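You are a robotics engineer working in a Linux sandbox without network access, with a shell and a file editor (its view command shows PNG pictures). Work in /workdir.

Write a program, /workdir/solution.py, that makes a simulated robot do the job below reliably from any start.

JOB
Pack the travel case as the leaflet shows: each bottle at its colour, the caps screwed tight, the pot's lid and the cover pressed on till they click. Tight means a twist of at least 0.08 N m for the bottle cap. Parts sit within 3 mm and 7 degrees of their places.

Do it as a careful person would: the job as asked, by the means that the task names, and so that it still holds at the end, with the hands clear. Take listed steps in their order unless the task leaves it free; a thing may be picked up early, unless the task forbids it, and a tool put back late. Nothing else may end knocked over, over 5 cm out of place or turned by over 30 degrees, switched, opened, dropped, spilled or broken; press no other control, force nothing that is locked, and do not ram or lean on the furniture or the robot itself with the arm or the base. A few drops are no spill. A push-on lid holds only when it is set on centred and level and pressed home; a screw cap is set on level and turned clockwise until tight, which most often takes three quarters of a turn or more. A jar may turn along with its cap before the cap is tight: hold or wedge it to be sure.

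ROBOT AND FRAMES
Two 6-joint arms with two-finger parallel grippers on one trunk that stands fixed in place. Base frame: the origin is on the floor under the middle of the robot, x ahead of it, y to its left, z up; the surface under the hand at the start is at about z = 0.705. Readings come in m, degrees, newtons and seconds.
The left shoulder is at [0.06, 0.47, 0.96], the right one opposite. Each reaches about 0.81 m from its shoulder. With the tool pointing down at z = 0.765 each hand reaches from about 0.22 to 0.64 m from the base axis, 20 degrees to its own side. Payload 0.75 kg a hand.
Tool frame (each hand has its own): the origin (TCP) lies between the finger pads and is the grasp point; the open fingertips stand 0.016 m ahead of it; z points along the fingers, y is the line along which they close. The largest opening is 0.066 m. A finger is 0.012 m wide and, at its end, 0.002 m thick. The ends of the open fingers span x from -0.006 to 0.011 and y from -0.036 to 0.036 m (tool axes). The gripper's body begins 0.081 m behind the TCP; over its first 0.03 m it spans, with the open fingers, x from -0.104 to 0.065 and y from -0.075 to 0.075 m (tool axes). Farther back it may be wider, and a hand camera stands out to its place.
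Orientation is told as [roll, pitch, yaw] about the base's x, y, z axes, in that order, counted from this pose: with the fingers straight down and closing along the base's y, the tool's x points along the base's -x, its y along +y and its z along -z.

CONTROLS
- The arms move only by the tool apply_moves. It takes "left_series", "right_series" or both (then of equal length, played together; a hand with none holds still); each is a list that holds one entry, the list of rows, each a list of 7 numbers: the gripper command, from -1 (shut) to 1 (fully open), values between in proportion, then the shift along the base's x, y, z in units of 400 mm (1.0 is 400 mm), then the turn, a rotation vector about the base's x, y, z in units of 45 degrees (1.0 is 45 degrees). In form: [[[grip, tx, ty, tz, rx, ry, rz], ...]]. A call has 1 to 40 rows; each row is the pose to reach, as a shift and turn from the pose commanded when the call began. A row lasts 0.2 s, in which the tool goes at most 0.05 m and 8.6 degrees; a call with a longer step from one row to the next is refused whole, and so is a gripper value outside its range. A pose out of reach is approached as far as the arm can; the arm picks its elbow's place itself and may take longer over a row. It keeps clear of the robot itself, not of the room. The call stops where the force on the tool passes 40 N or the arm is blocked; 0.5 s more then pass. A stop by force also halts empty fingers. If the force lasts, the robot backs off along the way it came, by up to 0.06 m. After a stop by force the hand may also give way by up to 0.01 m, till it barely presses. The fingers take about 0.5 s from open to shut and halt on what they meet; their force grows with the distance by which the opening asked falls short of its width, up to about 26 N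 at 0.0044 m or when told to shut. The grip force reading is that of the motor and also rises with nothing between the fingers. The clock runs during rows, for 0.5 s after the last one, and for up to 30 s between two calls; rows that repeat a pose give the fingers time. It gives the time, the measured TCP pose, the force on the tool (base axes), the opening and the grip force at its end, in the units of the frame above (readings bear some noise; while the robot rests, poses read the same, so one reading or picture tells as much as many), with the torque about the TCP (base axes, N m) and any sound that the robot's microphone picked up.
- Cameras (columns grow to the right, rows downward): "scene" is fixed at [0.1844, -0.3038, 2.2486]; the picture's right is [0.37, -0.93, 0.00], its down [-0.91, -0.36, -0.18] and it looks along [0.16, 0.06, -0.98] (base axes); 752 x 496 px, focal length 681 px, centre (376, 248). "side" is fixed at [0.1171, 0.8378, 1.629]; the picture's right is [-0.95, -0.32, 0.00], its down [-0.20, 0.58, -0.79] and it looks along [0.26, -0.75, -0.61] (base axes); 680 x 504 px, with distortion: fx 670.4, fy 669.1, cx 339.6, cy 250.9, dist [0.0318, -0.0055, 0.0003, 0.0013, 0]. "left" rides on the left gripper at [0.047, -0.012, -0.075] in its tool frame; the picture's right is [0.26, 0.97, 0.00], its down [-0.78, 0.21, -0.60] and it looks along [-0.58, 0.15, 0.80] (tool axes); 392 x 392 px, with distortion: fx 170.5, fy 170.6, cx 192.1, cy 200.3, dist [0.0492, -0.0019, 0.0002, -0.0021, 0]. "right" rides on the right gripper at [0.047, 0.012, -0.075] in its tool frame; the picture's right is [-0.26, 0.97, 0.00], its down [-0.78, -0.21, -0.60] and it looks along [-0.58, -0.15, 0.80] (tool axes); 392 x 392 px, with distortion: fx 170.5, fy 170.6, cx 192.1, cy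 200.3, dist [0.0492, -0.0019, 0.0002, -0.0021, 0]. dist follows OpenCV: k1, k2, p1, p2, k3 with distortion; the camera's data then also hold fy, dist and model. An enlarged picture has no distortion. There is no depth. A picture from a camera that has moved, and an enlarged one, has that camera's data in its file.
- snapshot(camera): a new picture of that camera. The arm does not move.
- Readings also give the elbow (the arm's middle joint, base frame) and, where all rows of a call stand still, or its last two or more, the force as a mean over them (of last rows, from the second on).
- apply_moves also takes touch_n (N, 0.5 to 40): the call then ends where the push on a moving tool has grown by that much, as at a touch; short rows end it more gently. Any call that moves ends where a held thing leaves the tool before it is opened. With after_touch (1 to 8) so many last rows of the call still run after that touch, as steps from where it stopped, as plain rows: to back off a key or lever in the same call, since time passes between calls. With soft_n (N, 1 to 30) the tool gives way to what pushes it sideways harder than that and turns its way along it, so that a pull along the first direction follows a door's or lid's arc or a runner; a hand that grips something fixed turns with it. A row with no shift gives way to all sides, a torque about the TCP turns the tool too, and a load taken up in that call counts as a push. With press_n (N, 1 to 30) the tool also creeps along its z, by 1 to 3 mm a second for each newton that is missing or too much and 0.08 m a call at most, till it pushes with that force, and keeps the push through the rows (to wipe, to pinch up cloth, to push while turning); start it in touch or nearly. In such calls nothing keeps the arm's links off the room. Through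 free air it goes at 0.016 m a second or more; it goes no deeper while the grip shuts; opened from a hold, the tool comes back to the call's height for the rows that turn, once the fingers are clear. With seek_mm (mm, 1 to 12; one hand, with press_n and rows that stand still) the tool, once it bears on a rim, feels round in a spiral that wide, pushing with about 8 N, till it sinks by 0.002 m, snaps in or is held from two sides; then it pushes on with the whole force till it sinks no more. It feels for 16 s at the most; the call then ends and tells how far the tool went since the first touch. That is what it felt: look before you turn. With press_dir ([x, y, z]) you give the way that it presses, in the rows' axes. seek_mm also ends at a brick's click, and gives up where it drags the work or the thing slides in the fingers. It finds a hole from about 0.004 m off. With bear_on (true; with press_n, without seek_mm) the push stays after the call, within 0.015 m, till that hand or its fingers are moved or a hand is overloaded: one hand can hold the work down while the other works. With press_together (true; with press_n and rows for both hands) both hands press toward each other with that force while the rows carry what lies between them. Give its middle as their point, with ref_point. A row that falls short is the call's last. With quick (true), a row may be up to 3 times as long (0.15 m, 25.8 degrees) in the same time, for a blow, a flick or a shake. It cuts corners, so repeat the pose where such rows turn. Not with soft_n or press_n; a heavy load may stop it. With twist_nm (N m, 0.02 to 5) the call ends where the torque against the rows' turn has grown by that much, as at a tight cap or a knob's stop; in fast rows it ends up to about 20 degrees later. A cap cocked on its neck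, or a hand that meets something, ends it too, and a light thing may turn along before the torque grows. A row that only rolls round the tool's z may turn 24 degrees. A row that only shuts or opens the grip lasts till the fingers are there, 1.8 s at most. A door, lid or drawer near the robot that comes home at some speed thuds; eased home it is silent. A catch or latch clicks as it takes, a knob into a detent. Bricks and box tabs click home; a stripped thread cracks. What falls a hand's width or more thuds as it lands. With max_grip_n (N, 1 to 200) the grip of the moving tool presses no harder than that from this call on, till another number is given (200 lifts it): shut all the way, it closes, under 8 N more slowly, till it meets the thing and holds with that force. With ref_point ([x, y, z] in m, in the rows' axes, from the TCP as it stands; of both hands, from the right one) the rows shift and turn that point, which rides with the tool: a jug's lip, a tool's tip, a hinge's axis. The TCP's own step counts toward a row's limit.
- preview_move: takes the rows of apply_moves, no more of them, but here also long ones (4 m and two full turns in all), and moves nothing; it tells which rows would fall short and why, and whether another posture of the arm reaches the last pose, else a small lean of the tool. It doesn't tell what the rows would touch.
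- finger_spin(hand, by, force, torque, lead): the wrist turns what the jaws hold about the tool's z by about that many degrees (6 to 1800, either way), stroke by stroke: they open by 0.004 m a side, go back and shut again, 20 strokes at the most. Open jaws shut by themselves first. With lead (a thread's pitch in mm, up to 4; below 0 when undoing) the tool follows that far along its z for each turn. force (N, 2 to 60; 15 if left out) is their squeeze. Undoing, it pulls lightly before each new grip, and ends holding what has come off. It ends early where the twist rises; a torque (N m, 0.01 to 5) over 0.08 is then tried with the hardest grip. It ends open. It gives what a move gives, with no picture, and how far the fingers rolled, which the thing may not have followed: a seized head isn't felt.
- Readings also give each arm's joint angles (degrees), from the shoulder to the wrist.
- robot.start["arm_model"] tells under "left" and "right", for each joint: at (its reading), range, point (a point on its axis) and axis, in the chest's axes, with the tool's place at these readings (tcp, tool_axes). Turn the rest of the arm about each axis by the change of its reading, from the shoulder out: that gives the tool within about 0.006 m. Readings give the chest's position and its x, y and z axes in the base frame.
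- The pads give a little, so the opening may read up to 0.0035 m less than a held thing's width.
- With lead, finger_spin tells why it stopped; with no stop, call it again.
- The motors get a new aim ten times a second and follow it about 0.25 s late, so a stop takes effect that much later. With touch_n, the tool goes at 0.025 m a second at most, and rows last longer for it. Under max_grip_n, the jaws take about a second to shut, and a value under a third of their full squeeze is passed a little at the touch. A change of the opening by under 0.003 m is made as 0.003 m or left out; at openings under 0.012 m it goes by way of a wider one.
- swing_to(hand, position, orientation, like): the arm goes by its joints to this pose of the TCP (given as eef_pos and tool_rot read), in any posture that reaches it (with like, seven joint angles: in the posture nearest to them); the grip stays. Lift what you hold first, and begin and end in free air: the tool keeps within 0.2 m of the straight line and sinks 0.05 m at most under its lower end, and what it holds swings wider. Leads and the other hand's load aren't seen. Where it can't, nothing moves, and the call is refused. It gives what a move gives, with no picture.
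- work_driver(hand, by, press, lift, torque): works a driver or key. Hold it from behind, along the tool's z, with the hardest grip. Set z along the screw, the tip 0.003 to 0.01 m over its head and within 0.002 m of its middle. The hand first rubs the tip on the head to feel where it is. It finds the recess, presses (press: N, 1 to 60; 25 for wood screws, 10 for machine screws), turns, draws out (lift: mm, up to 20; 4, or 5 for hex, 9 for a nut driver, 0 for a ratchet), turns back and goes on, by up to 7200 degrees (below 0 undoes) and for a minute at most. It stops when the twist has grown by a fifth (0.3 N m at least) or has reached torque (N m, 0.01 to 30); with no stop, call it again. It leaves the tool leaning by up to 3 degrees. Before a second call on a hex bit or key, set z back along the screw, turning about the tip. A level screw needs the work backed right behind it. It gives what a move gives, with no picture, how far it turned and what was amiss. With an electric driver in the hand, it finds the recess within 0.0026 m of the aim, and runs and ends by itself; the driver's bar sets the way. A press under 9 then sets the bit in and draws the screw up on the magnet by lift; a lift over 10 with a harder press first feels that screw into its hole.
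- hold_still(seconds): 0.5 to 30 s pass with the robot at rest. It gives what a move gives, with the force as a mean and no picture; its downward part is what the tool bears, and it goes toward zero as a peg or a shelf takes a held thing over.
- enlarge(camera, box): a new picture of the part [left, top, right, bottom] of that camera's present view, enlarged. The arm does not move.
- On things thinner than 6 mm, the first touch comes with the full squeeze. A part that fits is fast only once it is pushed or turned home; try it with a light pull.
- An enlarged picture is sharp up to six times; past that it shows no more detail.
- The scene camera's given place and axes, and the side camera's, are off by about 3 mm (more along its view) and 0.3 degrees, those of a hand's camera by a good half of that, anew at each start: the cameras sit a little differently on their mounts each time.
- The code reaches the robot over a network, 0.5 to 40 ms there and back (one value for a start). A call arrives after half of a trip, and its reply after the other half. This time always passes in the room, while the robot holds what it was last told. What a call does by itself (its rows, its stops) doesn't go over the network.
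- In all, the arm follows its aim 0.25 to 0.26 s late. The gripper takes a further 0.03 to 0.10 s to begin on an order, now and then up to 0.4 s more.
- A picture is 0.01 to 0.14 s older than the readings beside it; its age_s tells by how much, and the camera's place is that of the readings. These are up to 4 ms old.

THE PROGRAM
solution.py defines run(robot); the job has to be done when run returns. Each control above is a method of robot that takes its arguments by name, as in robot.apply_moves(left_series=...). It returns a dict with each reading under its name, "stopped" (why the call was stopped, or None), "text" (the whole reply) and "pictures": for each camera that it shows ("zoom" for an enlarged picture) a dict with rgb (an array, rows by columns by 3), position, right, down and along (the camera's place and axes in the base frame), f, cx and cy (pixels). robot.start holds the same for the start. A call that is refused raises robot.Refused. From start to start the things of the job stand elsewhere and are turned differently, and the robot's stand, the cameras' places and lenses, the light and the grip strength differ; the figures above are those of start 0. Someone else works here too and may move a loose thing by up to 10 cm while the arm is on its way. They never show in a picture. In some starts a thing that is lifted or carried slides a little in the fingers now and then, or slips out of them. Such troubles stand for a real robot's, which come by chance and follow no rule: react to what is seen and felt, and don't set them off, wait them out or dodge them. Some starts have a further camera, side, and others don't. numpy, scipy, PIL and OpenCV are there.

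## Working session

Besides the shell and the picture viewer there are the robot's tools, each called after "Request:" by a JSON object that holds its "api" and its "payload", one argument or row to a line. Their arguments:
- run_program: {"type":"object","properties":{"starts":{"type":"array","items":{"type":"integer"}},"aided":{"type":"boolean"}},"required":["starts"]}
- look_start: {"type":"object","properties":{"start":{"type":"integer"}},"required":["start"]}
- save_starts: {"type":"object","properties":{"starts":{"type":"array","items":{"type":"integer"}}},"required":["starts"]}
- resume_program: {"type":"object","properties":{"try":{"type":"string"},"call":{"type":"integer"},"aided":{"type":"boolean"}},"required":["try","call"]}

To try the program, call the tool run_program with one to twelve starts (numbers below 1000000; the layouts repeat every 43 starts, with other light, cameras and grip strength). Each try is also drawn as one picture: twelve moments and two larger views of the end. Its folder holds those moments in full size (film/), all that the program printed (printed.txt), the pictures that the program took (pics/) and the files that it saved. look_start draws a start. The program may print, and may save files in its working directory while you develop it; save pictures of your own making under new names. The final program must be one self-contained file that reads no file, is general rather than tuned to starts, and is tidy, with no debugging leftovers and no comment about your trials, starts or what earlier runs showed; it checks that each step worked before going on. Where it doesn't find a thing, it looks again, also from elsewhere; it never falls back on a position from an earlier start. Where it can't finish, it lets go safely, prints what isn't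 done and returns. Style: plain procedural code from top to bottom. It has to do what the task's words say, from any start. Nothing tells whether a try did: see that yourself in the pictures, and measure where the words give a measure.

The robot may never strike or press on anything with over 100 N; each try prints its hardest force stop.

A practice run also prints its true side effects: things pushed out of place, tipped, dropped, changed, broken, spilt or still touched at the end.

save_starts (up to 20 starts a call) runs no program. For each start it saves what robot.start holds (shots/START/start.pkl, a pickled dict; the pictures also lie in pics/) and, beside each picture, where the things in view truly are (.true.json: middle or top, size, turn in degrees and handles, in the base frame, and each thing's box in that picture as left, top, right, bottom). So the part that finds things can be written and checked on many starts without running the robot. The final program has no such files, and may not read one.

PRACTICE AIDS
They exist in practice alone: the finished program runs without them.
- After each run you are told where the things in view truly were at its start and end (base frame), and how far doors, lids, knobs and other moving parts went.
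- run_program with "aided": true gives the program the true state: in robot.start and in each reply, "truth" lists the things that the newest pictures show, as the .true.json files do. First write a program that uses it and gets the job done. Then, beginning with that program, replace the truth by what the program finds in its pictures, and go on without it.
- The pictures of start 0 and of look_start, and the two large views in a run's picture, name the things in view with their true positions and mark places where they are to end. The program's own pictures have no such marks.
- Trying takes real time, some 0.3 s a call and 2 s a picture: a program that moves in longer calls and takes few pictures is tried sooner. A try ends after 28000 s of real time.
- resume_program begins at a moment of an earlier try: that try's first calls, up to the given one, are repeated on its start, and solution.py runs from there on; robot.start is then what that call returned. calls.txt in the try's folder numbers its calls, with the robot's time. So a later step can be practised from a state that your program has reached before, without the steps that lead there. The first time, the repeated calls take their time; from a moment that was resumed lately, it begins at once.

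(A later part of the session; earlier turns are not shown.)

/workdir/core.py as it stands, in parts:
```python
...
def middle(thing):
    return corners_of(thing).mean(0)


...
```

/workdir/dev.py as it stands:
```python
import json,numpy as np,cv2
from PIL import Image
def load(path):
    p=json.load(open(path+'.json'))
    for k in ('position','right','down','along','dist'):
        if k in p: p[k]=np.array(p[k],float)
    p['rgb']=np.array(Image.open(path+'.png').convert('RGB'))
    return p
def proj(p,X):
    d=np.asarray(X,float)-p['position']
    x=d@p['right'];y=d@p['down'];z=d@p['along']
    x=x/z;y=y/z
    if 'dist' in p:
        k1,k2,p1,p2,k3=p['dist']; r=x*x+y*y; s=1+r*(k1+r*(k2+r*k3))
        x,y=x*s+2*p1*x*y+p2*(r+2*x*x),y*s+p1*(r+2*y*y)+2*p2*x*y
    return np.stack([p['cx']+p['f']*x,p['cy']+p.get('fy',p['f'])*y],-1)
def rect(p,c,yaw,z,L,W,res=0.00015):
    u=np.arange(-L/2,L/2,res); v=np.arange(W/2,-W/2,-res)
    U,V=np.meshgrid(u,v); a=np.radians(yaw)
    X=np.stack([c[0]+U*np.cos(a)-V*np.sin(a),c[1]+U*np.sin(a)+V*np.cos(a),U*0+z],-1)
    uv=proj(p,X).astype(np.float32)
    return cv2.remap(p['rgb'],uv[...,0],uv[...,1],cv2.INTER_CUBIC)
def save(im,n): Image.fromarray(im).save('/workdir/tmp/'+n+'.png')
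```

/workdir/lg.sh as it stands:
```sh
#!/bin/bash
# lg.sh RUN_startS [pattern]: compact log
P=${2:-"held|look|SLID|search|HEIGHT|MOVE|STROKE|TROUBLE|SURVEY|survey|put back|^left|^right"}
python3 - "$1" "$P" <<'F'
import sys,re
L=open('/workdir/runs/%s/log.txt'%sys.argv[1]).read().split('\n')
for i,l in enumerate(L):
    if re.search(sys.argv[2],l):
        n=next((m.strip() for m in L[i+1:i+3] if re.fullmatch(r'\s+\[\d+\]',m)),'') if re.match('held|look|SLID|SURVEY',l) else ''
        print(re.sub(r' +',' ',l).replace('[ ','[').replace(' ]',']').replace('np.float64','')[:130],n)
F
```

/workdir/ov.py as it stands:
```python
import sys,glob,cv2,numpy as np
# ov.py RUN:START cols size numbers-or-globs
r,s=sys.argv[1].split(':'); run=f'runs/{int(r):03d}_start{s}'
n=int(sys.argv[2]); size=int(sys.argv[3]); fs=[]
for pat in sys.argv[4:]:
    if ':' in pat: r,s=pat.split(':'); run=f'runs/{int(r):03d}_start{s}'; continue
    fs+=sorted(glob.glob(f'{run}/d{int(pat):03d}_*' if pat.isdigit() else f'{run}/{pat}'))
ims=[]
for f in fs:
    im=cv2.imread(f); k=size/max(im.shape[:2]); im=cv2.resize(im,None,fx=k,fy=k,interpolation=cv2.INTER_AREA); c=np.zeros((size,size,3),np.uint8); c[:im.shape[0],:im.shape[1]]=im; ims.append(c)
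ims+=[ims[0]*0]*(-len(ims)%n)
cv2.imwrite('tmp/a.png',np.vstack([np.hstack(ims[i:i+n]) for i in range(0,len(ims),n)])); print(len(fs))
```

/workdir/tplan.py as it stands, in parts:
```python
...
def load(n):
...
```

View /workdir/runs/026_start44/film.png

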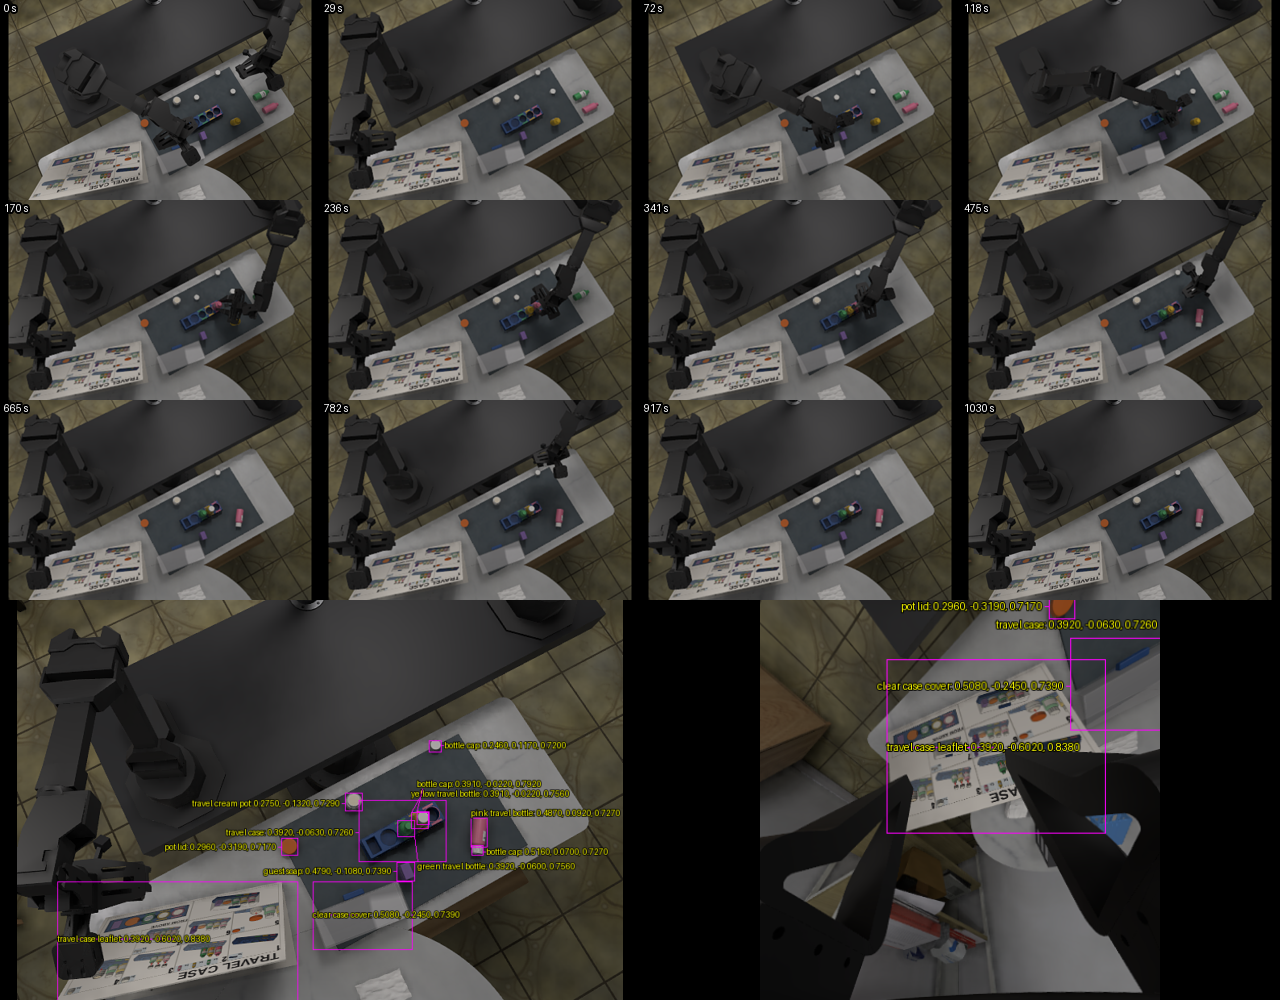

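```bash
cd /workdir; grep -n "STROKE 2 13 h-2.9" runs/026_start44/log.txt; awk '/STROKE 1 5 h0.2/{f=1} f{print} /MOVE yellow cap/{exit}' runs/026_start44/log.txt | cut -c1-170; awk '/MOVE green cap/{f++} f==1||f==2{print}' runs/026_start44/log.txt | cut -c1-170; python3 ov.py 26:44 4 380 38 39 40 41 55 57 52 53
```

```text
212:STROKE 2 13 h-2.9 False
STROKE 1 5 h0.2 False
 back      t407 z99.1 [-0.3 -0.  -1. ] [-0.1 -0.2 -0.1] Fz-2 Mz-0.01 w31.0 
 shut      t409 z98.8 [-0.1 -0.1 -0.7] [ 0.2  0.  -0.1] Fz0 Mz0.01 w24.1 
held cap [ 0.1  0.  -0.4] [-0.3 -0.   0. ] 0.98
   [36]
 push      t412 z97.9 [ 0.1 -0.5 -1.1] [ 0.4 -0.2 -0.3] Fz17 Mz0.00 w24.1 
 t144/0.30 t429 z93.4 [ 0.8 -1.1  3.4] [-0.1 -0.5 -0.6] Fz15 Mz0.14 w23.4 
held cap [-1.3  0.  -1.9] [-0.9  0.1  0. ] 0.84
   [37]
STROKE 2 13 h-2.9 False
 back      t442 z95.0 [ 0.4 -0.2  0. ] [-0.3 -0.1 -0. ] Fz-3 Mz-0.02 w31.4 
 shut      t443 z95.6 [-0.2 -1.  -0.5] [-0.4 -0.2 -0.4] Fz-1 Mz-0.04 w23.8 
held cap [-0.3  0.1 -1.5] [-0.2  0.2 -0. ] 0.98
   [38]
 push      t446 z94.1 [-1.1 -0.8 -0.6] [-0.1 -0.2 -0.5] Fz17 Mz0.02 w23.8 
 t-133/0.00 t447 z94.2 [0. 0. 0.] [0. 0. 0.] Fz3 Mz0.00 w23.8 {'stopped': 'stopped in row 3 (left hand): the torque grew by the amount asked; the commanded pose is n'}
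held cap [ 0.1  0.  -0.7] [-0.  0.  0.] 0.98
   [39]
STROKE 3 16 h-1.3 True
 open      t450 z94.2 [0.1 0.4 0. ] [ 0.1 -0.  -0.1] Fz1 Mz0.01 w32.7 
look pink cap [0.9 0.1 0. ] [-0. -0. -0.] 0.23
   [40]
   survey case 0.57 [-0.6 -0.7  0. ]
SURVEY []
   [41]
STATE round 342
PLAN cap 9.4 [('l', 0, 40, -2)] 32 0.0
MOVE yellow cap left True 0.025 t459
MOVE green cap left False 0.025 t583
look green cap [ 2.9 -3.2  2.7] [ 0.2  6.6 -2. ] 0.71
   [55]
   guess cap 0.88 0.69 [250.7 117.8 724.4] 0.93
   guess cap 0.88 0.64 [252.2 118.9 722.8] 0.92
   guess cap 0.81 1.00 [251.3 119.  720.3] 1.0
   guess cap 0.74 0.50 [254.5 119.  723.7] -0.0
   guess cap 0.74 0.56 [252.7 118.3 723.7] 0.0
searched green cap (np.float64(1.0), array([ 1.5, -3.1,  6.3]))
TROUBLE the fingers met something on their way to the green cap
SURVEY []
   [56]
STATE round 442
PLAN cap 11.1 [('l', 0, 29, 2), ('r', 0, 40, -6)] 364 0.0
MOVE green cap left False 0.025 t612
look green cap [-0.5 -0.3 -0.1] [ 0. -0. -0.] 1.00
   [57]
TROUBLE the fingers met something on their way to the green cap
SURVEY []
   [58]
STATE round 454
PLAN cap 11.2 [('l', 0, 29, 2), ('r', 0, 40, -6)] 328 0.0
8
```

View /workdir/tmp/a.png

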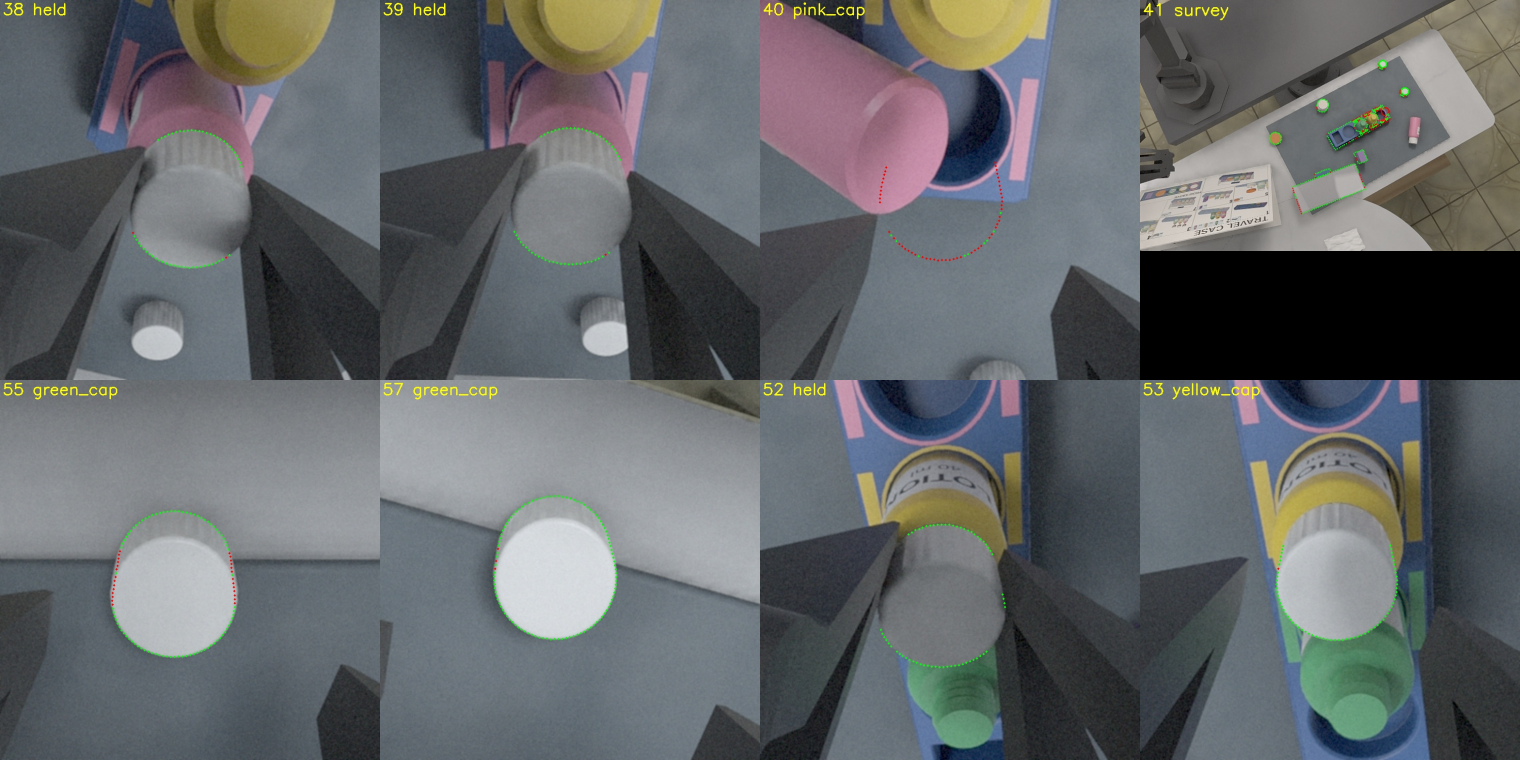

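```bash
cd /workdir; grep "^PLAN cap" runs/026_start44/log.txt | cut -c10-60 | tail -17 | tr '\n' ';'; for s in 53 71; do echo; echo == $s; awk '/PLAN cover/{f=1} f' runs/026_start$s/log.txt | grep -vE "^ +(guess|low|push)" | sed -E 's/ +/ /g; s/np.float64//' | cut -c1-125 | head -75; done
```

```text
11.1 [('l', 0, 29, 2), ('r', 0, 40, -6)] 364 0.0;11.2 [('l', 0, 29, 2), ('r', 0, 40, -6)] 328 0.0;10.5 [('l', 0, 29, 2), ('r', 0, 40, -6)] 313 0.0;11.7 [('l', 0, 32, -1), ('r', 0, 40, -6)] 466 0.0;11.5 [('l', 0, 32, -1), ('r', 0, 40, -6)] 350 0.0;12.1 [('l', 13, 29, 2), ('r', 0, 40, -6)] 454 0.0;11.4 [('l', 0, 29, 2), ('r', 0, 40, -6)] 353 0.0;11.4 [('l', 0, 29, -4), ('r', 0, 40, -6)] 346 0.0;12.2 [('l', 13, 29, 2), ('r', 0, 40, -6)] 439 0.0;11.8 [('l', 13, 29, 2), ('r', 0, 40, -6)] 421 0.0;10.6 [('l', 0, 29, 2), ('r', 0, 40, -6)] 322 0.0;11.1 [('l', 0, 29, 2), ('r', 0, 40, -6)] 339 0.0;12.0 [('l', 14, 29, 2), ('r', 0, 40, -6)] 469 0.0;11.9 [('l', 13, 29, 2), ('r', 0, 40, -6)] 342 0.0;11.8 [('l', 13, 29, 2), ('r', 0, 40, -6)] 350 0.0;12.0 [('l', 13, 29, 2), ('r', 0, 40, -6)] 454 0.0;11.6 [('l', 0, 32, -1), ('r', 0, 40, -6)] 345 0.0;
== 53
PLAN cover 30.0 [('r', 31, 43, 9), ('l', 13, 54, 6), ('l', 1, 41, -7)] 119 0.0
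MOVE cover right False 0.002 t1420
look cover [-0.6 -1. 0. ] [ 0. -0. -0.9] 0.33
 [140]
searched cover None
TROUBLE the cover is not where it was
SURVEY ['cover']
 [141]
STATE round 1137
PLAN cover 11.9 [('l', 18, 54, 6), ('l', 1, 41, -7)] 4 0.0
MOVE cover left False 0.05 t1445
look cover [-1.1 0.4 0.1] [ 0. 0. -1.2] 0.38
 [142]
searched cover ((0.5428571428571429), array([-33.9, 33.6, 1.1]))
TROUBLE the cover lies otherwise than planned
 survey cover 0.33 [4.9 0.3 0. ]
SURVEY ['cover']
 [143]
STATE round 1167
PLAN cover 16.0 [('l', 18, 54, 6), ('l', 1, 41, -7)] 4 0.0
MOVE cover left False 0.05 t1480
look cover [-3.4 0.6 -0.1] [-0. 0. 0.3] 0.40
 [144]
searched cover None
TROUBLE the cover is not where it was
SURVEY ['cover']
 [145]
STATE round 1193
PLAN cover 23.8 [('l', 39, 46, 12), ('l', 12, 51, 3), ('l', 1, 41, -7)] 53 0.0
MOVE cover left False 0.002 t1506
look cover [ 0.6 -1.3 0.1] [0. 0. 0.6] 0.24
 [146]
searched cover None
TROUBLE the cover is not where it was
SURVEY ['cover']
 [147]
STATE round 1264
PLAN cover 12.2 [('l', 11, 54, 6), ('l', 1, 41, -7)] 8 0.0
MOVE cover left False 0.05 t1582
look cover [-0.8 -2.3 1.7] [ 0. -0. -0.8] 0.49
 [148]
searched cover None
 at t1592 z34.6 [0. 0. 0.6] [-0.3 -0.3 -0.2] Fz3 Mz0.14 w65.9 
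 shut t1594 z32.9 [ 0.4 -1.2 2.2] [-0.1 -0.2 -0.1] Fz1 Mz0.01 w0.0 
TROUBLE the cover is not in the fingers as it should be
 open t1597 z32.8 [-0.8 -0.8 0.1] [-0.2 -0. -0.3] Fz-0 Mz0.01 w9.9 
SURVEY ['cover']
 [149]
STATE round 1300
PLAN cover 11.9 [('l', 11, 54, 6), ('l', 1, 41, -7)] 8 0.0
MOVE cover left False 0.05 t1603
look cover [ 4.8 -3.8 0.8] [ 0. -0. -0.] 0.46
 [150]
searched cover None
 at t1630 z29.2 [ 1.9 -2. 2.1] [-0.5 -0.2 0.2] Fz1 Mz-0.04 w65.9 
 shut t1631 z29.5 [ 2.6 -1.7 1.8] [-0.4 -0.5 0.3] Fz3 Mz-0.11 w0.0 
TROUBLE the cover is not in the fingers as it should be
 open t1634 z30.1 [ 0.1 1. -0.5] [-0. -0.2 0.2] Fz0 Mz0.08 w9.9 
SURVEY ['cover']
 [151]
STATE round 1405
TROUBLE no way was found to the next thing
SURVEY ['cover']
 [152]
STATE round 1487
TROUBLE no way was found to the next thing
SURVEY ['cover']
 [153]
STATE round 1506
PLAN cover 13.6 [('r', 20, 42, -21), ('r', 3, 41, -7)] 50 0.0
MOVE cover right False 0.05 t1734
look cover [ 0.6 1.1 -0.9] [ 0. -0. -0.2] 0.59
 [154]
searched cover ((0.591715976331361), array([13.8, 33.4, 0.1]))
 at t1766 z31.2 [-0.7 -0.4 0.4] [-0.1 -0. 0. ] Fz1 Mz0.11 w65.8 

== 71
PLAN cover 23.4 [('l', 28, 44, 9), ('l', 18, 44, 21), ('l', 3, 41, 4)] 24 0.0
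PLAN case 8.4 [('l', 6, 29, 11)] 2 0.0
MOVE case left False 0.0485 t1032
look case [ 1.3 -0.2 -0.3] [ 0. 0. -0.1] 0.66
 [103]
 at t1056 z36.0 [ 0. -0.2 1.5] [-0.2 -0.2 0.1] Fz3 Mz-0.01 w66.0 
 shut t1057 z36.1 [0.4 0.2 1.4] [-0.1 -0.3 0. ] Fz1 Mz-0.02 w48.3 
 lifted t1059 z52.4 [ 2. -2.2 10.1] [-0.8 -0.7 -0. ] Fz-9 Mz0.00 w48.3 
held case [ 0.2 0.1 -0.2] [-0. 0.5 -0. ] 0.86
 [104]
held case [ 0. 0. -0.2] [ 0. -0.1 0. ] 0.86
 [105]
 open t1069 z38.4 [-2.6 0.8 -2.8] [ 0. 0.3 -0.2] Fz-4 Mz-0.01 w57.3 
SURVEY []
 [106]
STATE round 789
PLAN cover 23.8 [('l', 28, 47, 15), ('l', 20, 41, 15), ('l', 3, 29, 10)] 81 0.0
MOVE cover left False 0.002 t1081
look cover [-0.3 -2.3 -0.4] [ 0. -0. -0.9] 0.32
 [107]
searched cover None
TROUBLE the cover is not where it was
SURVEY ['cover']
 [108]
STATE round 806
PLAN cover 11.6 [('l', 19, 47, 12), ('l', 3, 29, 10)] 24 0.0
MOVE cover left False 0.05 t1101
look cover [ 0.7 0.9 -0.9] [ 0. -0. 0.6] 0.49
 [109]
searched cover ((0.5274725274725275), array([-3.8, -3.4, -0.1]))
 at t1126 z36.0 [-0.4 0. 1. ] [ 0.2 0.1 -0.1] Fz2 Mz0.07 w66.0 
 shut t1127 z37.9 [-1.1 0.7 -0.9] [0.3 0.1 0.1] Fz2 Mz-0.04 w0.0 
TROUBLE the cover is not in the fingers as it should be
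 open t1130 z40.1 [ 0.2 -0.1 -2.2] [-0. -0.4 0.1] Fz-7 Mz-0.08 w9.9 
SURVEY ['cover']
 [110]
STATE round 849
PLAN cover 13.4 [('l', 9, 44, 18), ('l', 3, 29, 10)] 19 0.0
MOVE cover left False 0.05 t1141
look cover [ 0.5 -0.8 0.3] [ 0. 0. -0.2] 0.36
 [111]
searched cover ((0.509090909090909), array([-7.5, 4.7, -0.3]))
TROUBLE the cover lies otherwise than planned
 survey cover 0.52 [-1. -1.5 -0.1]
SURVEY ['cover']
 [112]
STATE round 870
PLAN cover 12.1 [('l', 11, 44, 6), ('l', 3, 29, 10)] 4 0.0
MOVE cover left False 0.05 t1166
look cover [-0.4 -0.3 -0.6] [ 0. 0. -0.9] 0.34
 [113]
searched cover None
TROUBLE the cover is not where it was
SURVEY ['cover']
 [114]
STATE round 900
PLAN cover 12.0 [('l', 21, 44, 15), ('l', 3, 29, 10)] 5 0.0
MOVE cover left False 0.05 t1186
look cover [ 1.3 -0.8 2.2] [-0. 0. -0.1] 0.58
 [115]
searched cover None
 at t1215 z40.8 [-0.2 -0.1 0.3] [-0.2 -0.2 0.2] Fz1 Mz0.07 w65.4 
 shut t1217 z42.9 [-0.7 0.9 -1.9] [-0.1 -0.3 0.2] Fz2 Mz0.06 w0.0 
TROUBLE the cover is not in the fingers as it should be
 open t1219 z44.2 [ 2.3 -1.8 -1.3] [-0.3 -0.6 -0.1] Fz-5 Mz-0.13 w9.9 
SURVEY ['cover']
 [116]
STATE round 945
PLAN cover 12.2 [('l', 21, 44, 15), ('l', 3, 29, 10)] 10 0.0
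MOVE cover left False 0.05 t1230
look cover [0.5 0.4 1.4] [-0. 0. -0.6] 0.57
 [117]
searched cover None
 at t1259 z40.4 [ 0. -0.4 -0.1] [-0.3 0.1 0.1] Fz2 Mz-0.01 w65.7 
 shut t1261 z42.3 [-2.1 1.6 -2.1] [ 0.1 0.3 -0.1] Fz2 Mz-0.09 w0.0 
```

```bash
cd /workdir; python3 ov.py 26:53 4 400 139 140 141 142 26:71 106 107 108 109
```

```text
8
```

View /workdir/tmp/a.png

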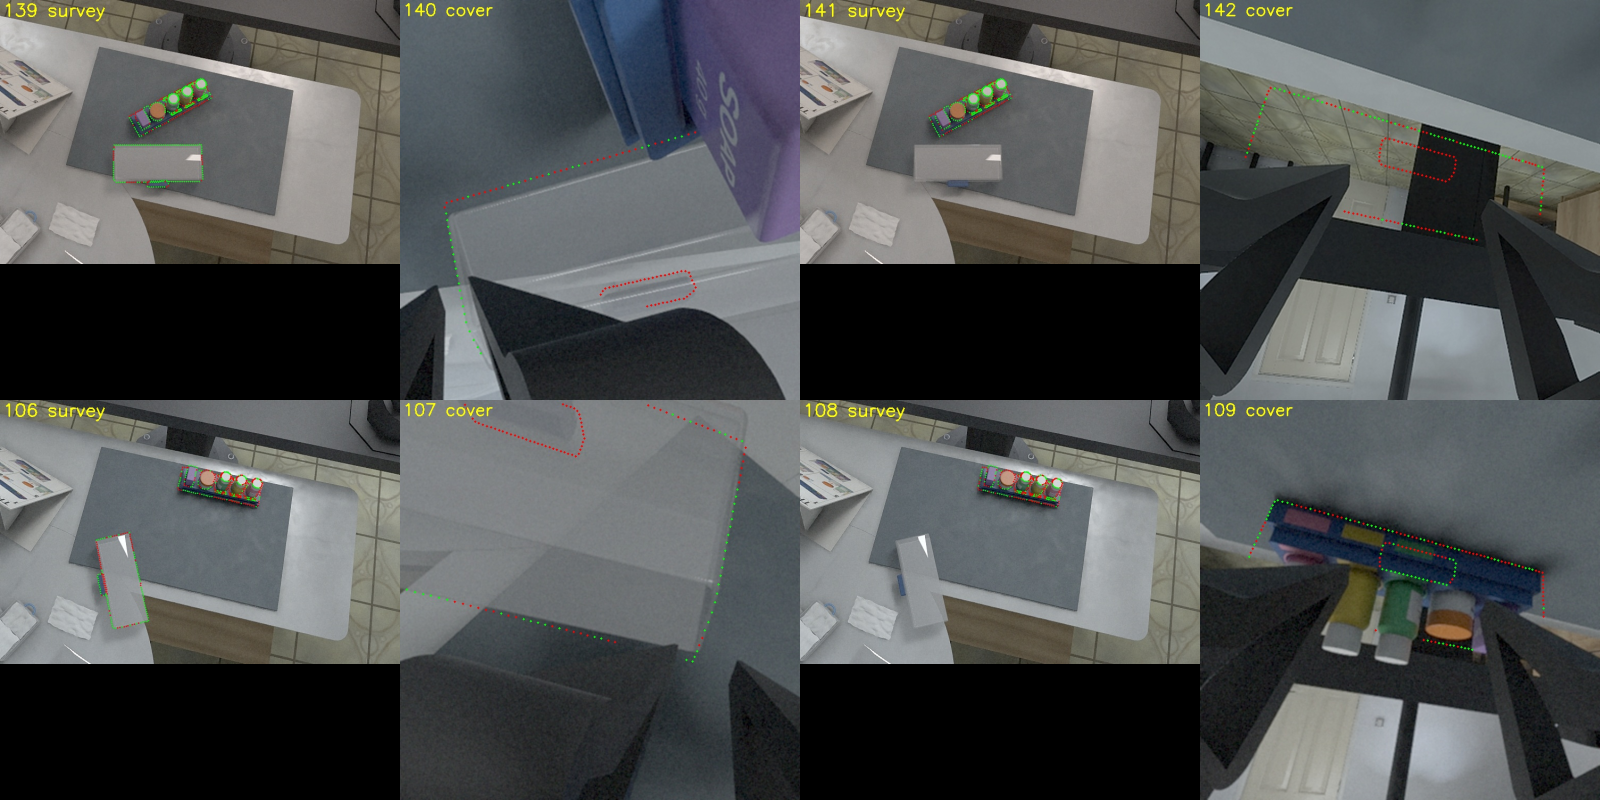

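```bash
cd /workdir; for s in 49 46; do echo; echo == $s; awk '/PLAN cover/{f=1} f' runs/026_start$s/log.txt | grep -vE "^ +(guess|push)|^STATE" | sed -E 's/ +/ /g; s/np.float64//' | tr '\n' '~' | sed -E 's/~ (\[[0-9]+\])/ \1/g' | tr '~' '\n' | cut -c1-135 | head -52; done
```

```text
== 49
PLAN cover 14.2 [('r', 23, 27, -31), ('r', 3, 35, -19)] 248 0.0
MOVE cover right False 0.05 t1052
look cover [-3.4 0.2 -0. ] [-0. -0. 0.] 0.84 [102]
TROUBLE the fingers met something on their way to the cover
SURVEY [] [103]
PLAN cover 15.0 [('r', 23, 27, -31), ('r', 3, 35, -19)] 252 0.0
MOVE cover right False 0.05 t1084
look cover [ 0.2 -0.2 0.1] [-0. -0. 0.1] 0.82 [104]
 at t1108 z39.7 [ 0.4 -0.2 -0.2] [-0.3 0.8 -0.2] Fz2 Mz0.01 w66.0 
 shut t1109 z40.0 [ 0.1 -0.2 -0.4] [-0.3 0.8 -0.1] Fz0 Mz-0.01 w49.2 
 lifted t1110 z65.8 [-1.5 -1.3 -1.2] [-0.3 0.7 -0.1] Fz-6 Mz-0.03 w49.2 
held cover [-2.1 0. -0.5] [-0.6 0.2 0.3] 0.95 [105]
held cover [-0. 0. 0.1] [-0.3 -0. -0.1] 0.99 [106]
 low14 t1122 z140.1 [-181.5 -30.7 -41. ] [-60.9 -6.4 -61.7] Fz-0 Mz-0.03 w49.2 
TROUBLE something is under the cover
 put back: row 1 steps farther than a row can; nothing moved
 low32 t1127 z159.9 [ 75.6 44.5 -101.4] [60.5 3.6 54.3] Fz-3 Mz-0.09 w49.2 
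 open t1130 z175.8 [ 73.1 43.2 -15.9] [59. 4.6 55.3] Fz-3 Mz-0.03 w58.2 
SURVEY ['cover'] [107]
TROUBLE the right arm was stopped on its way
SURVEY ['cover'] [108]
TROUBLE no way was found to the next thing
SURVEY ['cover'] [109]
PLAN cover 10.0 [('l', 11, 39, -4), ('r', 3, 35, -19)] 16 0.0
MOVE cover left False 0.05 t1264
look cover [-1. -1.4 1.8] [ 0. -0. -0.] 0.47 [110]
searched cover None
 at t1280 z22.8 [-0.2 0.5 0.3] [-0.3 -0. -0. ] Fz1 Mz-0.09 w65.7 
 shut t1282 z22.7 [ 0.5 -0. 0.4] [-0.4 -0.2 -0.1] Fz1 Mz-0.06 w0.0 
TROUBLE the cover is not in the fingers as it should be
 open t1284 z22.2 [ 1. -0.2 0.5] [-0.5 -0.3 -0.1] Fz-1 Mz-0.02 w9.9 
SURVEY ['cover'] [111]
TROUBLE no way was found to the next thing
SURVEY ['cover'] [112]
TROUBLE no way was found to the next thing
SURVEY ['cover'] [113]
TROUBLE no way was found to the next thing
SURVEY ['cover'] [114]
TROUBLE no way was found to the next thing
SURVEY ['cover'] [115]
TROUBLE no way was found to the next thing
SURVEY ['cover'] [116]
TROUBLE no way was found to the next thing
SURVEY ['cover'] [117]
TROUBLE no way was found to the next thing

== 46
PLAN cover 11.1 [('r', 11, 44, -20), ('r', 5, 42, 5)] 8 0.0
MOVE cover right False 0.05 t1039
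look cover [ 0.2 -1. 2.1] [ 0. -0. 0.] 0.82 [106]
 at t1059 z34.6 [-0.4 0.1 0.3] [ 0. -0.1 0. ] Fz4 Mz0.02 w65.8 
 shut t1061 z34.5 [-1.2 -0.1 0.4] [-0. -0. -0.3] Fz3 Mz0.03 w49.2 
 lifted t1062 z53.7 [0.6 2. 6.2] [ 0.3 -0.4 0.1] Fz-8 Mz0.07 w49.2 
held cover [0.2 0. 0.2] [-0.1 0.7 -0.1] 0.91 [107]
held cover [-0. 0. 0.1] [-0.2 -0.3 -0.2] 0.87 [108]
 low13 t1078 z104.4 [-0.4 -0.3 -0.6] [-0.2 0. 0.3] Fz3 Mz-0.20 w49.2 
 low9 t1079 z99.8 [-0.5 -0.4 -0.5] [-0.1 -0. 0.3] Fz3 Mz-0.18 w49.2 
 low4 t1080 z99.0 [-0.8 -0.4 -4.2] [-0.2 0.2 0.5] Fz10 Mz-0.02 w49.2 
 low0 t1081 z98.9 [-1.3 -0.7 -8.6] [-0.1 0.3 0.4] Fz14 Mz0.00 w49.2 
 open t1084 z99.3 [-1. 0.3 -0.4] [-0.2 0.3 -0. ] Fz-0 Mz0.01 w58.2 
 survey cover 0.95 [-1.4 2.7 -0.2]
SURVEY [] [109]
PLAN cover 5.5 [('r', 5, 42, 5)] 2 0.0
MOVE cover right True 0.014 t1091
look cover [0.1 0.3 0.4] [-0. -0. 0.1] 0.85 [110]
 at t1104 z98.6 [-0.2 -0.3 0.6] [ 0.2 -0.3 -0.1] Fz-4 Mz0.01 w32.2 
 shut t1105 z99.0 [ 0.2 -0.1 0.2] [ 0. -0.1 -0.2] Fz0 Mz0.04 w13.2 
 lifted t1107 z125.3 [0. 0. 0.] [0. 0. 0.] Fz-0 Mz-0.02 w0.0 {'stopped': 'stopped in row 3 (right hand): the held thing left the tool; 
TROUBLE the cover is not in the fingers as it should be
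 open t1109 z125.2 [0.1 0. 0.1] [-0. -0. 0.] Fz-0 Mz0.00 w10.0 
SURVEY ['cover'] [111]
PLAN cover 6.1 [('r', 4, 42, 5)] 2 0.0
MOVE cover right True 0.014 t1118
look cover [0.8 0.6 0.3] [-0. -0. -0.1] 0.93 [112]
 at t1131 z99.0 [0.5 0. 1.5] [-0.1 -0. -0.1] Fz4 Mz0.06 w32.0 
 shut t1132 z99.7 [0.1 1. 0.8] [0.4 0.1 0.1] Fz3 Mz0.04 w13.2 
 lifted t1134 z121.5 [ 0.8 -0.9 4. ] [ 0.2 -0.1 0.1] Fz-7 Mz-0.01 w13.2 
held cover [0.7 0.1 0.8] [-0.1 -2.3 -0.8] 0.93 [113]
TROUBLE the right arm was stopped on its way
 open t1138 z188.5 [ 0. -0.1 -0.1] [-0. 0. -0.] Fz-1 Mz0.03 w10.0 
SURVEY ['cover'] [114]
PLAN cover 6.5 [('r', 4, 42, 5)] 2 0.0
MOVE cover right True 0.014 t1145
look cover [0.4 0.6 0.5] [ 0. -0. -0.1] 0.96 [115]
 at t1158 z101.4 [ 0.4 -0.1 -0.7] [ 0.2 -0. -0.1] Fz2 Mz0.05 w32.0 
 shut t1159 z100.9 [ 0.2 -0.1 -0.2] [ 0.2 0.1 -0.1] Fz8 Mz0.05 w13.2 
 lifted t1160 z122.4 [ 0.3 -0.5 3.3] [ 0.1 0. -0. ] Fz-6 Mz0.02 w13.2 
held cover [ 0.9 -0. -0.1] [0.7 0.3 0.3] 0.98 [116]
held cover [ 0.1 0.1 -0.4] [-0. -0.7 0. ] 1.00 [117]
look case [0.7 0.7 0.1] [-0. -0. 0.4] 0.67 [118]
 offer t1181 z139.5 [-1.5 -1.5 -3.7] [-0.3 0.3 -0.2] Fz-6 Mz-0.08 w13.2 
 low10 t1182 z138.3 [-0.9 -0.6 -5.1] [-0.1 0.2 -0.6] Fz2 Mz0.02 w13.2 
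held cover [0. 0. 0.] [-0.2 0.1 -0.2] 1.00 [119]
HEIGHT cover [0. 0. 0.] 19.4 [-0.8 1.7]
held cover [ 0.1 0. -0.2] [ 0.2 -0.4 0.2] 0.99 [120]
look case [ 0. -0.1 0. ] [-0. -0. -0.] 0.67 [121]
 offer t1198 z136.9 [-0.3 -0. -1.2] [ 0.1 -0.1 0.1] Fz-3 Mz-0.01 w13.2 
 low10 t1199 z133.5 [ 0.7 0.9 -0.4] [ 0.2 -0.2 -0.4] Fz3 Mz0.04 w13.2 
 low8 t1201 z129.0 [-0.2 0.1 1.5] [-0.1 -0.1 0.4] Fz3 Mz0.02 w13.2 
```

View /workdir/runs/026_start49/film.png

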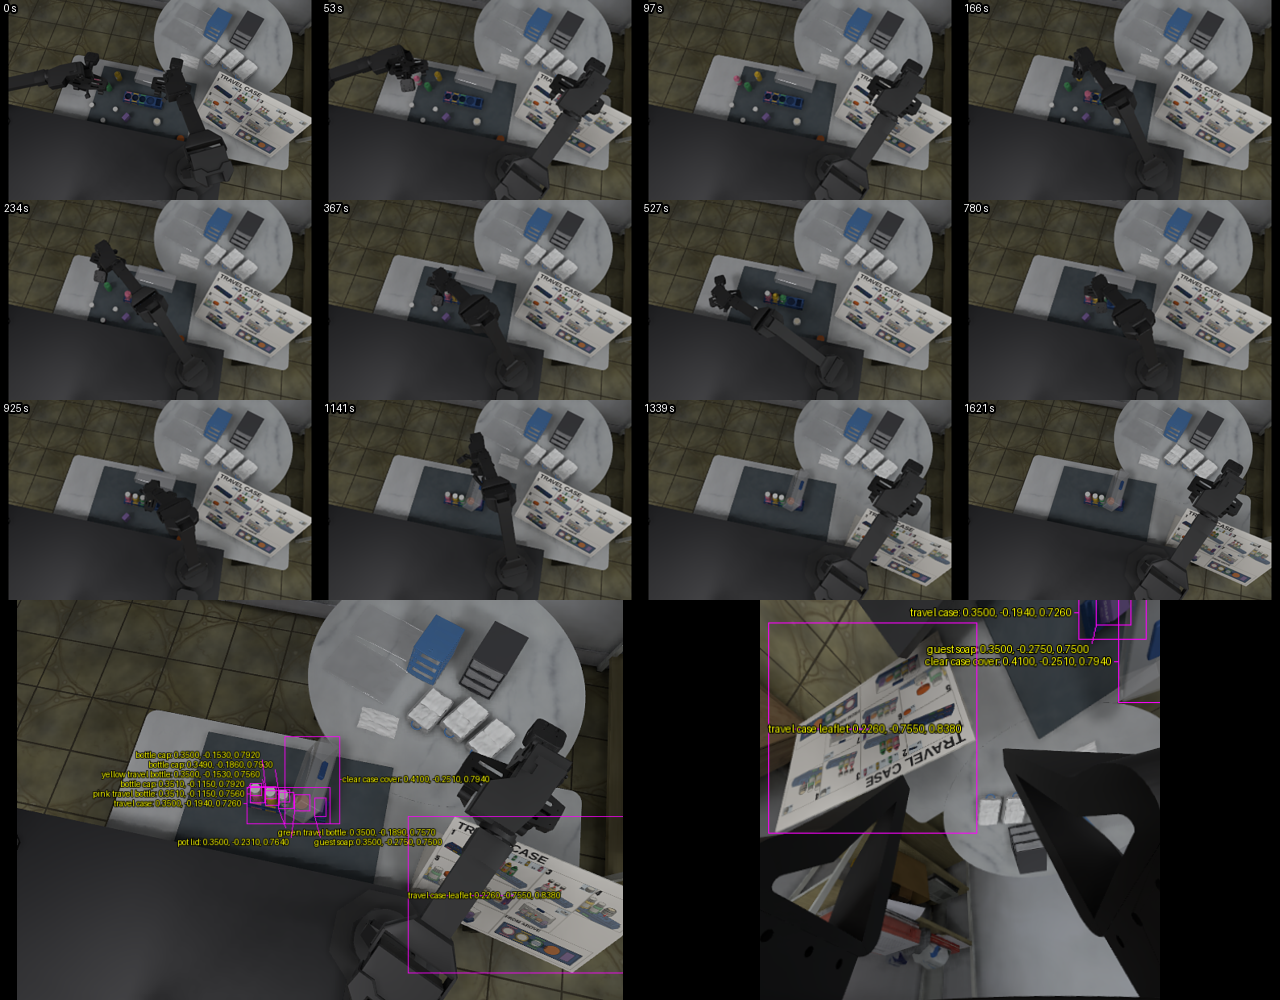

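```bash
cd /workdir; for s in 63; do awk '/PLAN cover/{f=1} f' runs/026_start$s/log.txt | grep -E "PLAN|MOVE|look case|HEIGHT|TROUBLE|offer" | sed -E 's/ +/ /g; s/np.float64//' | cut -c1-110 | head -42; done; for s in 50 55 57 65 46 51 56; do echo $s $(grep -E "HEIGHT cover" runs/026_start$s/log.txt | cut -c13-); done; for s in 44 50 53 71 49 63 55 57 65 46 51 56; do echo $s $(grep -E "^HEIGHT" runs/026_start$s/log.txt | awk '{print $2 substr($3,1,1)}' | uniq -c | awk '$1>1{printf "%s:%s ",$2,$1}'); done
```

```text
PLAN cover 19.3 [('r', 7, 48, 3), ('r', 6, 38, -12)] 133 0.0
MOVE cover right False 0.05 t1167
PLAN cover 6.0 [('r', 6, 38, -12)] 2 0.0
MOVE cover right True 0.014 t1211
look case [ 3. 0.6 -0.6] [ 0. -0. 1.2] 0.78
 offer t1239 z132.7 [-0.1 -0.1 1.2] [ 0. 0. -0.2] Fz1 Mz-0.03 w13.2 
HEIGHT cover [0. 0. 0.] 10.4 [1.5 0.2]
look case [-0.4 -0.5 -0.2] [ 0. -0. -0.6] 0.73
 offer t1261 z132.9 [ 0.1 -0. 0.8] [ 0.1 -0. -0.2] Fz-6 Mz-0.10 w13.2 
HEIGHT cover [0. 0. 0.] 11.0 [0.1 0.2]
 offer t1271 z134.0 [ 0.3 -0.1 0.2] [ 0.1 -0. -0. ] Fz-4 Mz-0.04 w13.2 
HEIGHT cover [1.3 0. 0. ] 10.0 [2. 0.2]
 offer t1280 z134.8 [-0. -0.4 -0.7] [0.1 0.1 0.2] Fz-4 Mz0.10 w13.4 
HEIGHT cover [0. 1.3 0. ] 10.7 [1. 0.5]
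 offer t1296 z134.7 [ 0. 0.2 -0.5] [-0.2 0. -0.2] Fz-4 Mz0.07 w13.4 
HEIGHT cover [-1.3 0. 0. ] 10.7 [-0.3 -0.7]
 offer t1314 z133.7 [ 0.8 -0.7 0.6] [ 0.2 -0.1 -0.2] Fz0 Mz0.11 w13.4 
HEIGHT cover [-0. -1.3 0. ] 10.7 [-0.3 -2.2]
look case [-0.1 0.1 -0.1] [-0. -0. 0.2] 0.78
 offer t1336 z134.1 [-0.4 -0.2 -0.2] [ 0.1 -0.1 -0.2] Fz-4 Mz0.13 w13.4 
HEIGHT cover [2.6 0. 0. ] 10.0 [ 2.6 -0.4]
 offer t1351 z134.5 [ 0. -1.1 -0.7] [-0.2 0.2 0. ] Fz-5 Mz-0.14 w13.2 
HEIGHT cover [1.6 2. 0. ] 11.1 [1.7 1.2]
 offer t1362 z134.5 [ 0.1 0.1 -0.4] [-0.1 -0.1 0.2] Fz-4 Mz-0.05 w13.2 
HEIGHT cover [-0.6 2.5 0. ] 10.7 [0.1 1.4]
 offer t1374 z134.3 [ 0.5 0.3 -0.1] [-0.2 0.1 -0.2] Fz-4 Mz0.03 w13.2 
HEIGHT cover [-2.3 1.1 0. ] 10.8 [-2. -0.3]
 offer t1386 z133.0 [0. 0. 1.2] [ 0.2 0.1 -0. ] Fz-5 Mz-0.03 w13.2 
HEIGHT cover [-2.3 -1.1 0. ] 10.7 [-1.5 -1.9]
 offer t1403 z134.9 [-1.4 -0.6 -0.8] [-0.1 0.6 0.1] Fz-4 Mz-0.12 w13.4 
HEIGHT cover [-0.6 -2.5 0. ] 10.9 [-0.5 -3.7]
 offer t1421 z134.3 [ 0.6 0. -0.3] [-0.2 -0.1 0.1] Fz-3 Mz0.14 w13.4 
HEIGHT cover [ 1.6 -2. 0. ] 10.8 [ 2. -2.6]
TROUBLE the cover does not go into its place
PLAN cover 6.2 [('r', 6, 38, -12)] 2 0.0
MOVE cover right True 0.014 t1451
look case [ 2.9 0.2 -0.2] [ 0. -0. 1.1] 0.79
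 offer t1486 z132.2 [ 0. -0.2 0.5] [-0. -0.2 -0.2] Fz-6 Mz-0.18 w13.4 
HEIGHT cover [0. 0. 0.] 11.5 [-0.4 -0.6]
look case [-0.8 0.1 -0.1] [ 0. -0. -0.5] 0.79
 offer t1504 z131.6 [-0.3 -0.1 1.3] [ 0.2 -0.2 -0. ] Fz1 Mz-0.05 w13.4 
HEIGHT cover [0. 0. 0.] 10.4 [ 0.6 -0.2]
50 [0. 0. 0.] -0.1 [ 0.1 -0.1]
55 [0. 0. 0.] -0.5 [0.1 0.6]
57 [0. 0. 0.] 3.8 [-0.9 0.6]
65 [0. 0. 0.] 9.6 [ 0.1 -1.1] [0. 0. 0.] 2.0 [-0.6 -2.1]
46 [0. 0. 0.] 19.4 [-0.8 1.7] [0. 0. 0.] -0.4 [-1. 0.5]
51 [0. 0. 0.] 0.4 [ 0.5 -0.9]
56 [0. 0. 0.] 0.6 [-0.3 0.8]
44
50
53 pinkb:2 greenb:14
71 pinkb:4
49
63 cover[:30
55 soap[:4
57
65 yellowb:2 soap[:5 cover[:2
46 soap[:2 cover[:2
51 pinkb:6 pinkc:2 greenc:2
56
```

```bash
cd /workdir; cat > t1.py <<'E'
import json,pickle,glob,sys,numpy as np
from dv import *
run=sys.argv[1]
for n in map(int,sys.argv[2:]):
    f=glob.glob(f'runs/{run}/v{n:03d}_*')[0]; v,th,_=pickle.load(open(f,'rb')); T={t['name']:t for t in json.load(open(f'runs/{run}/t{n:03d}.json'))}
    s=' '.join('%s %s y%.1f t%s'%(k[:8],np.array(T[k]['centre'])*1e3,T[k]['yaw'],T[k]['tilt']) for k in ('travel case','clear case cover') if k in T)
    print(f[-14:-4],s,'| est',*['%s %s %.1f'%(t.kind,(middle(t)*1e3).round(1),np.degrees(np.arctan2(t.R[1,0],t.R[0,0]))) for t in th if t.kind in('case','cover')])
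E
./lg.sh 026_start63 "MOVE cover|held cover|look case|HEIGHT cover|SURVEY" | awk '/MOVE cover right True/{f=1} f' | head -14
```

```text
MOVE cover right True 0.014 t1211 
held cover [-1.4 -0.1 -0.9] [-0.1 0.3 -0.] 0.96 [119]
held cover [-0.4 0. -0.1] [-0.5 0. -0.6] 0.97 [120]
look case [3. 0.6 -0.6] [0. -0. 1.2] 0.78 [121]
held cover [-0.1 -0.2 0.5] [0.5 -0. 0.4] 0.77 [122]
HEIGHT cover [0. 0. 0.] 10.4 [1.5 0.2] 
held cover [0.1 0. -0.5] [0.2 0.2 -0.1] 0.97 [123]
look case [-0.4 -0.5 -0.2] [0. -0. -0.6] 0.73 [124]
held cover [-0. -0.1 0.4] [0. 0.3 0.3] 0.80 [125]
HEIGHT cover [0. 0. 0.] 11.0 [0.1 0.2] 
held cover [-0. -0.1 0.] [0.3 -0.3 0.3] 0.80 [126]
HEIGHT cover [1.3 0. 0.] 10.0 [2. 0.2] 
held cover [0. -0. 0.] [0.4 0.3 0.] 0.79 [127]
HEIGHT cover [0. 1.3 0.] 10.7 [1. 0.5] 
```

```bash
cd /workdir; python3 t1.py 026_start63 117 120 121 122 124 125 126; python3 ov.py 26:63 3 520 120 121 122 124 125 128
```

```text
117_survey travel c [ 383. -126.  726.] y156.0 t0 clear ca [482.  22. 759.] y99.0 t0 | est case [ 381.3 -117.7  726.3] 156.6 cover [479.5  31.4 758.8] 99.0
/v120_held travel c [ 383. -126.  726.] y156.0 t0 clear ca [ 346. -213.  862.] y156.0 t0 | est cover [ 344.5 -204.9  862. ] 156.5
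/v121_case travel c [ 383. -126.  726.] y156.0 t0 clear ca [ 346. -213.  862.] y156.0 t0 | est case [ 384.3 -117.1  725.8] 157.8
/v122_held travel c [ 383. -126.  726.] y156.0 t0 clear ca [ 385. -125.  788.] y158.0 t1 | est cover [ 383.2 -116.3  787.1] 157.7
/v124_case travel c [ 383. -126.  726.] y156.0 t0 clear ca [ 351. -215.  861.] y158.0 t1 | est case [ 384.  -117.5  725.6] 157.2
/v125_held travel c [ 383. -126.  726.] y156.0 t0 clear ca [ 386. -126.  789.] y157.0 t0 | est cover [ 384.1 -117.6  787.6] 157.0
/v126_held travel c [ 383. -126.  726.] y156.0 t0 clear ca [ 384. -125.  788.] y157.0 t1 | est cover [ 382.  -116.6  786.6] 156.9
6
```

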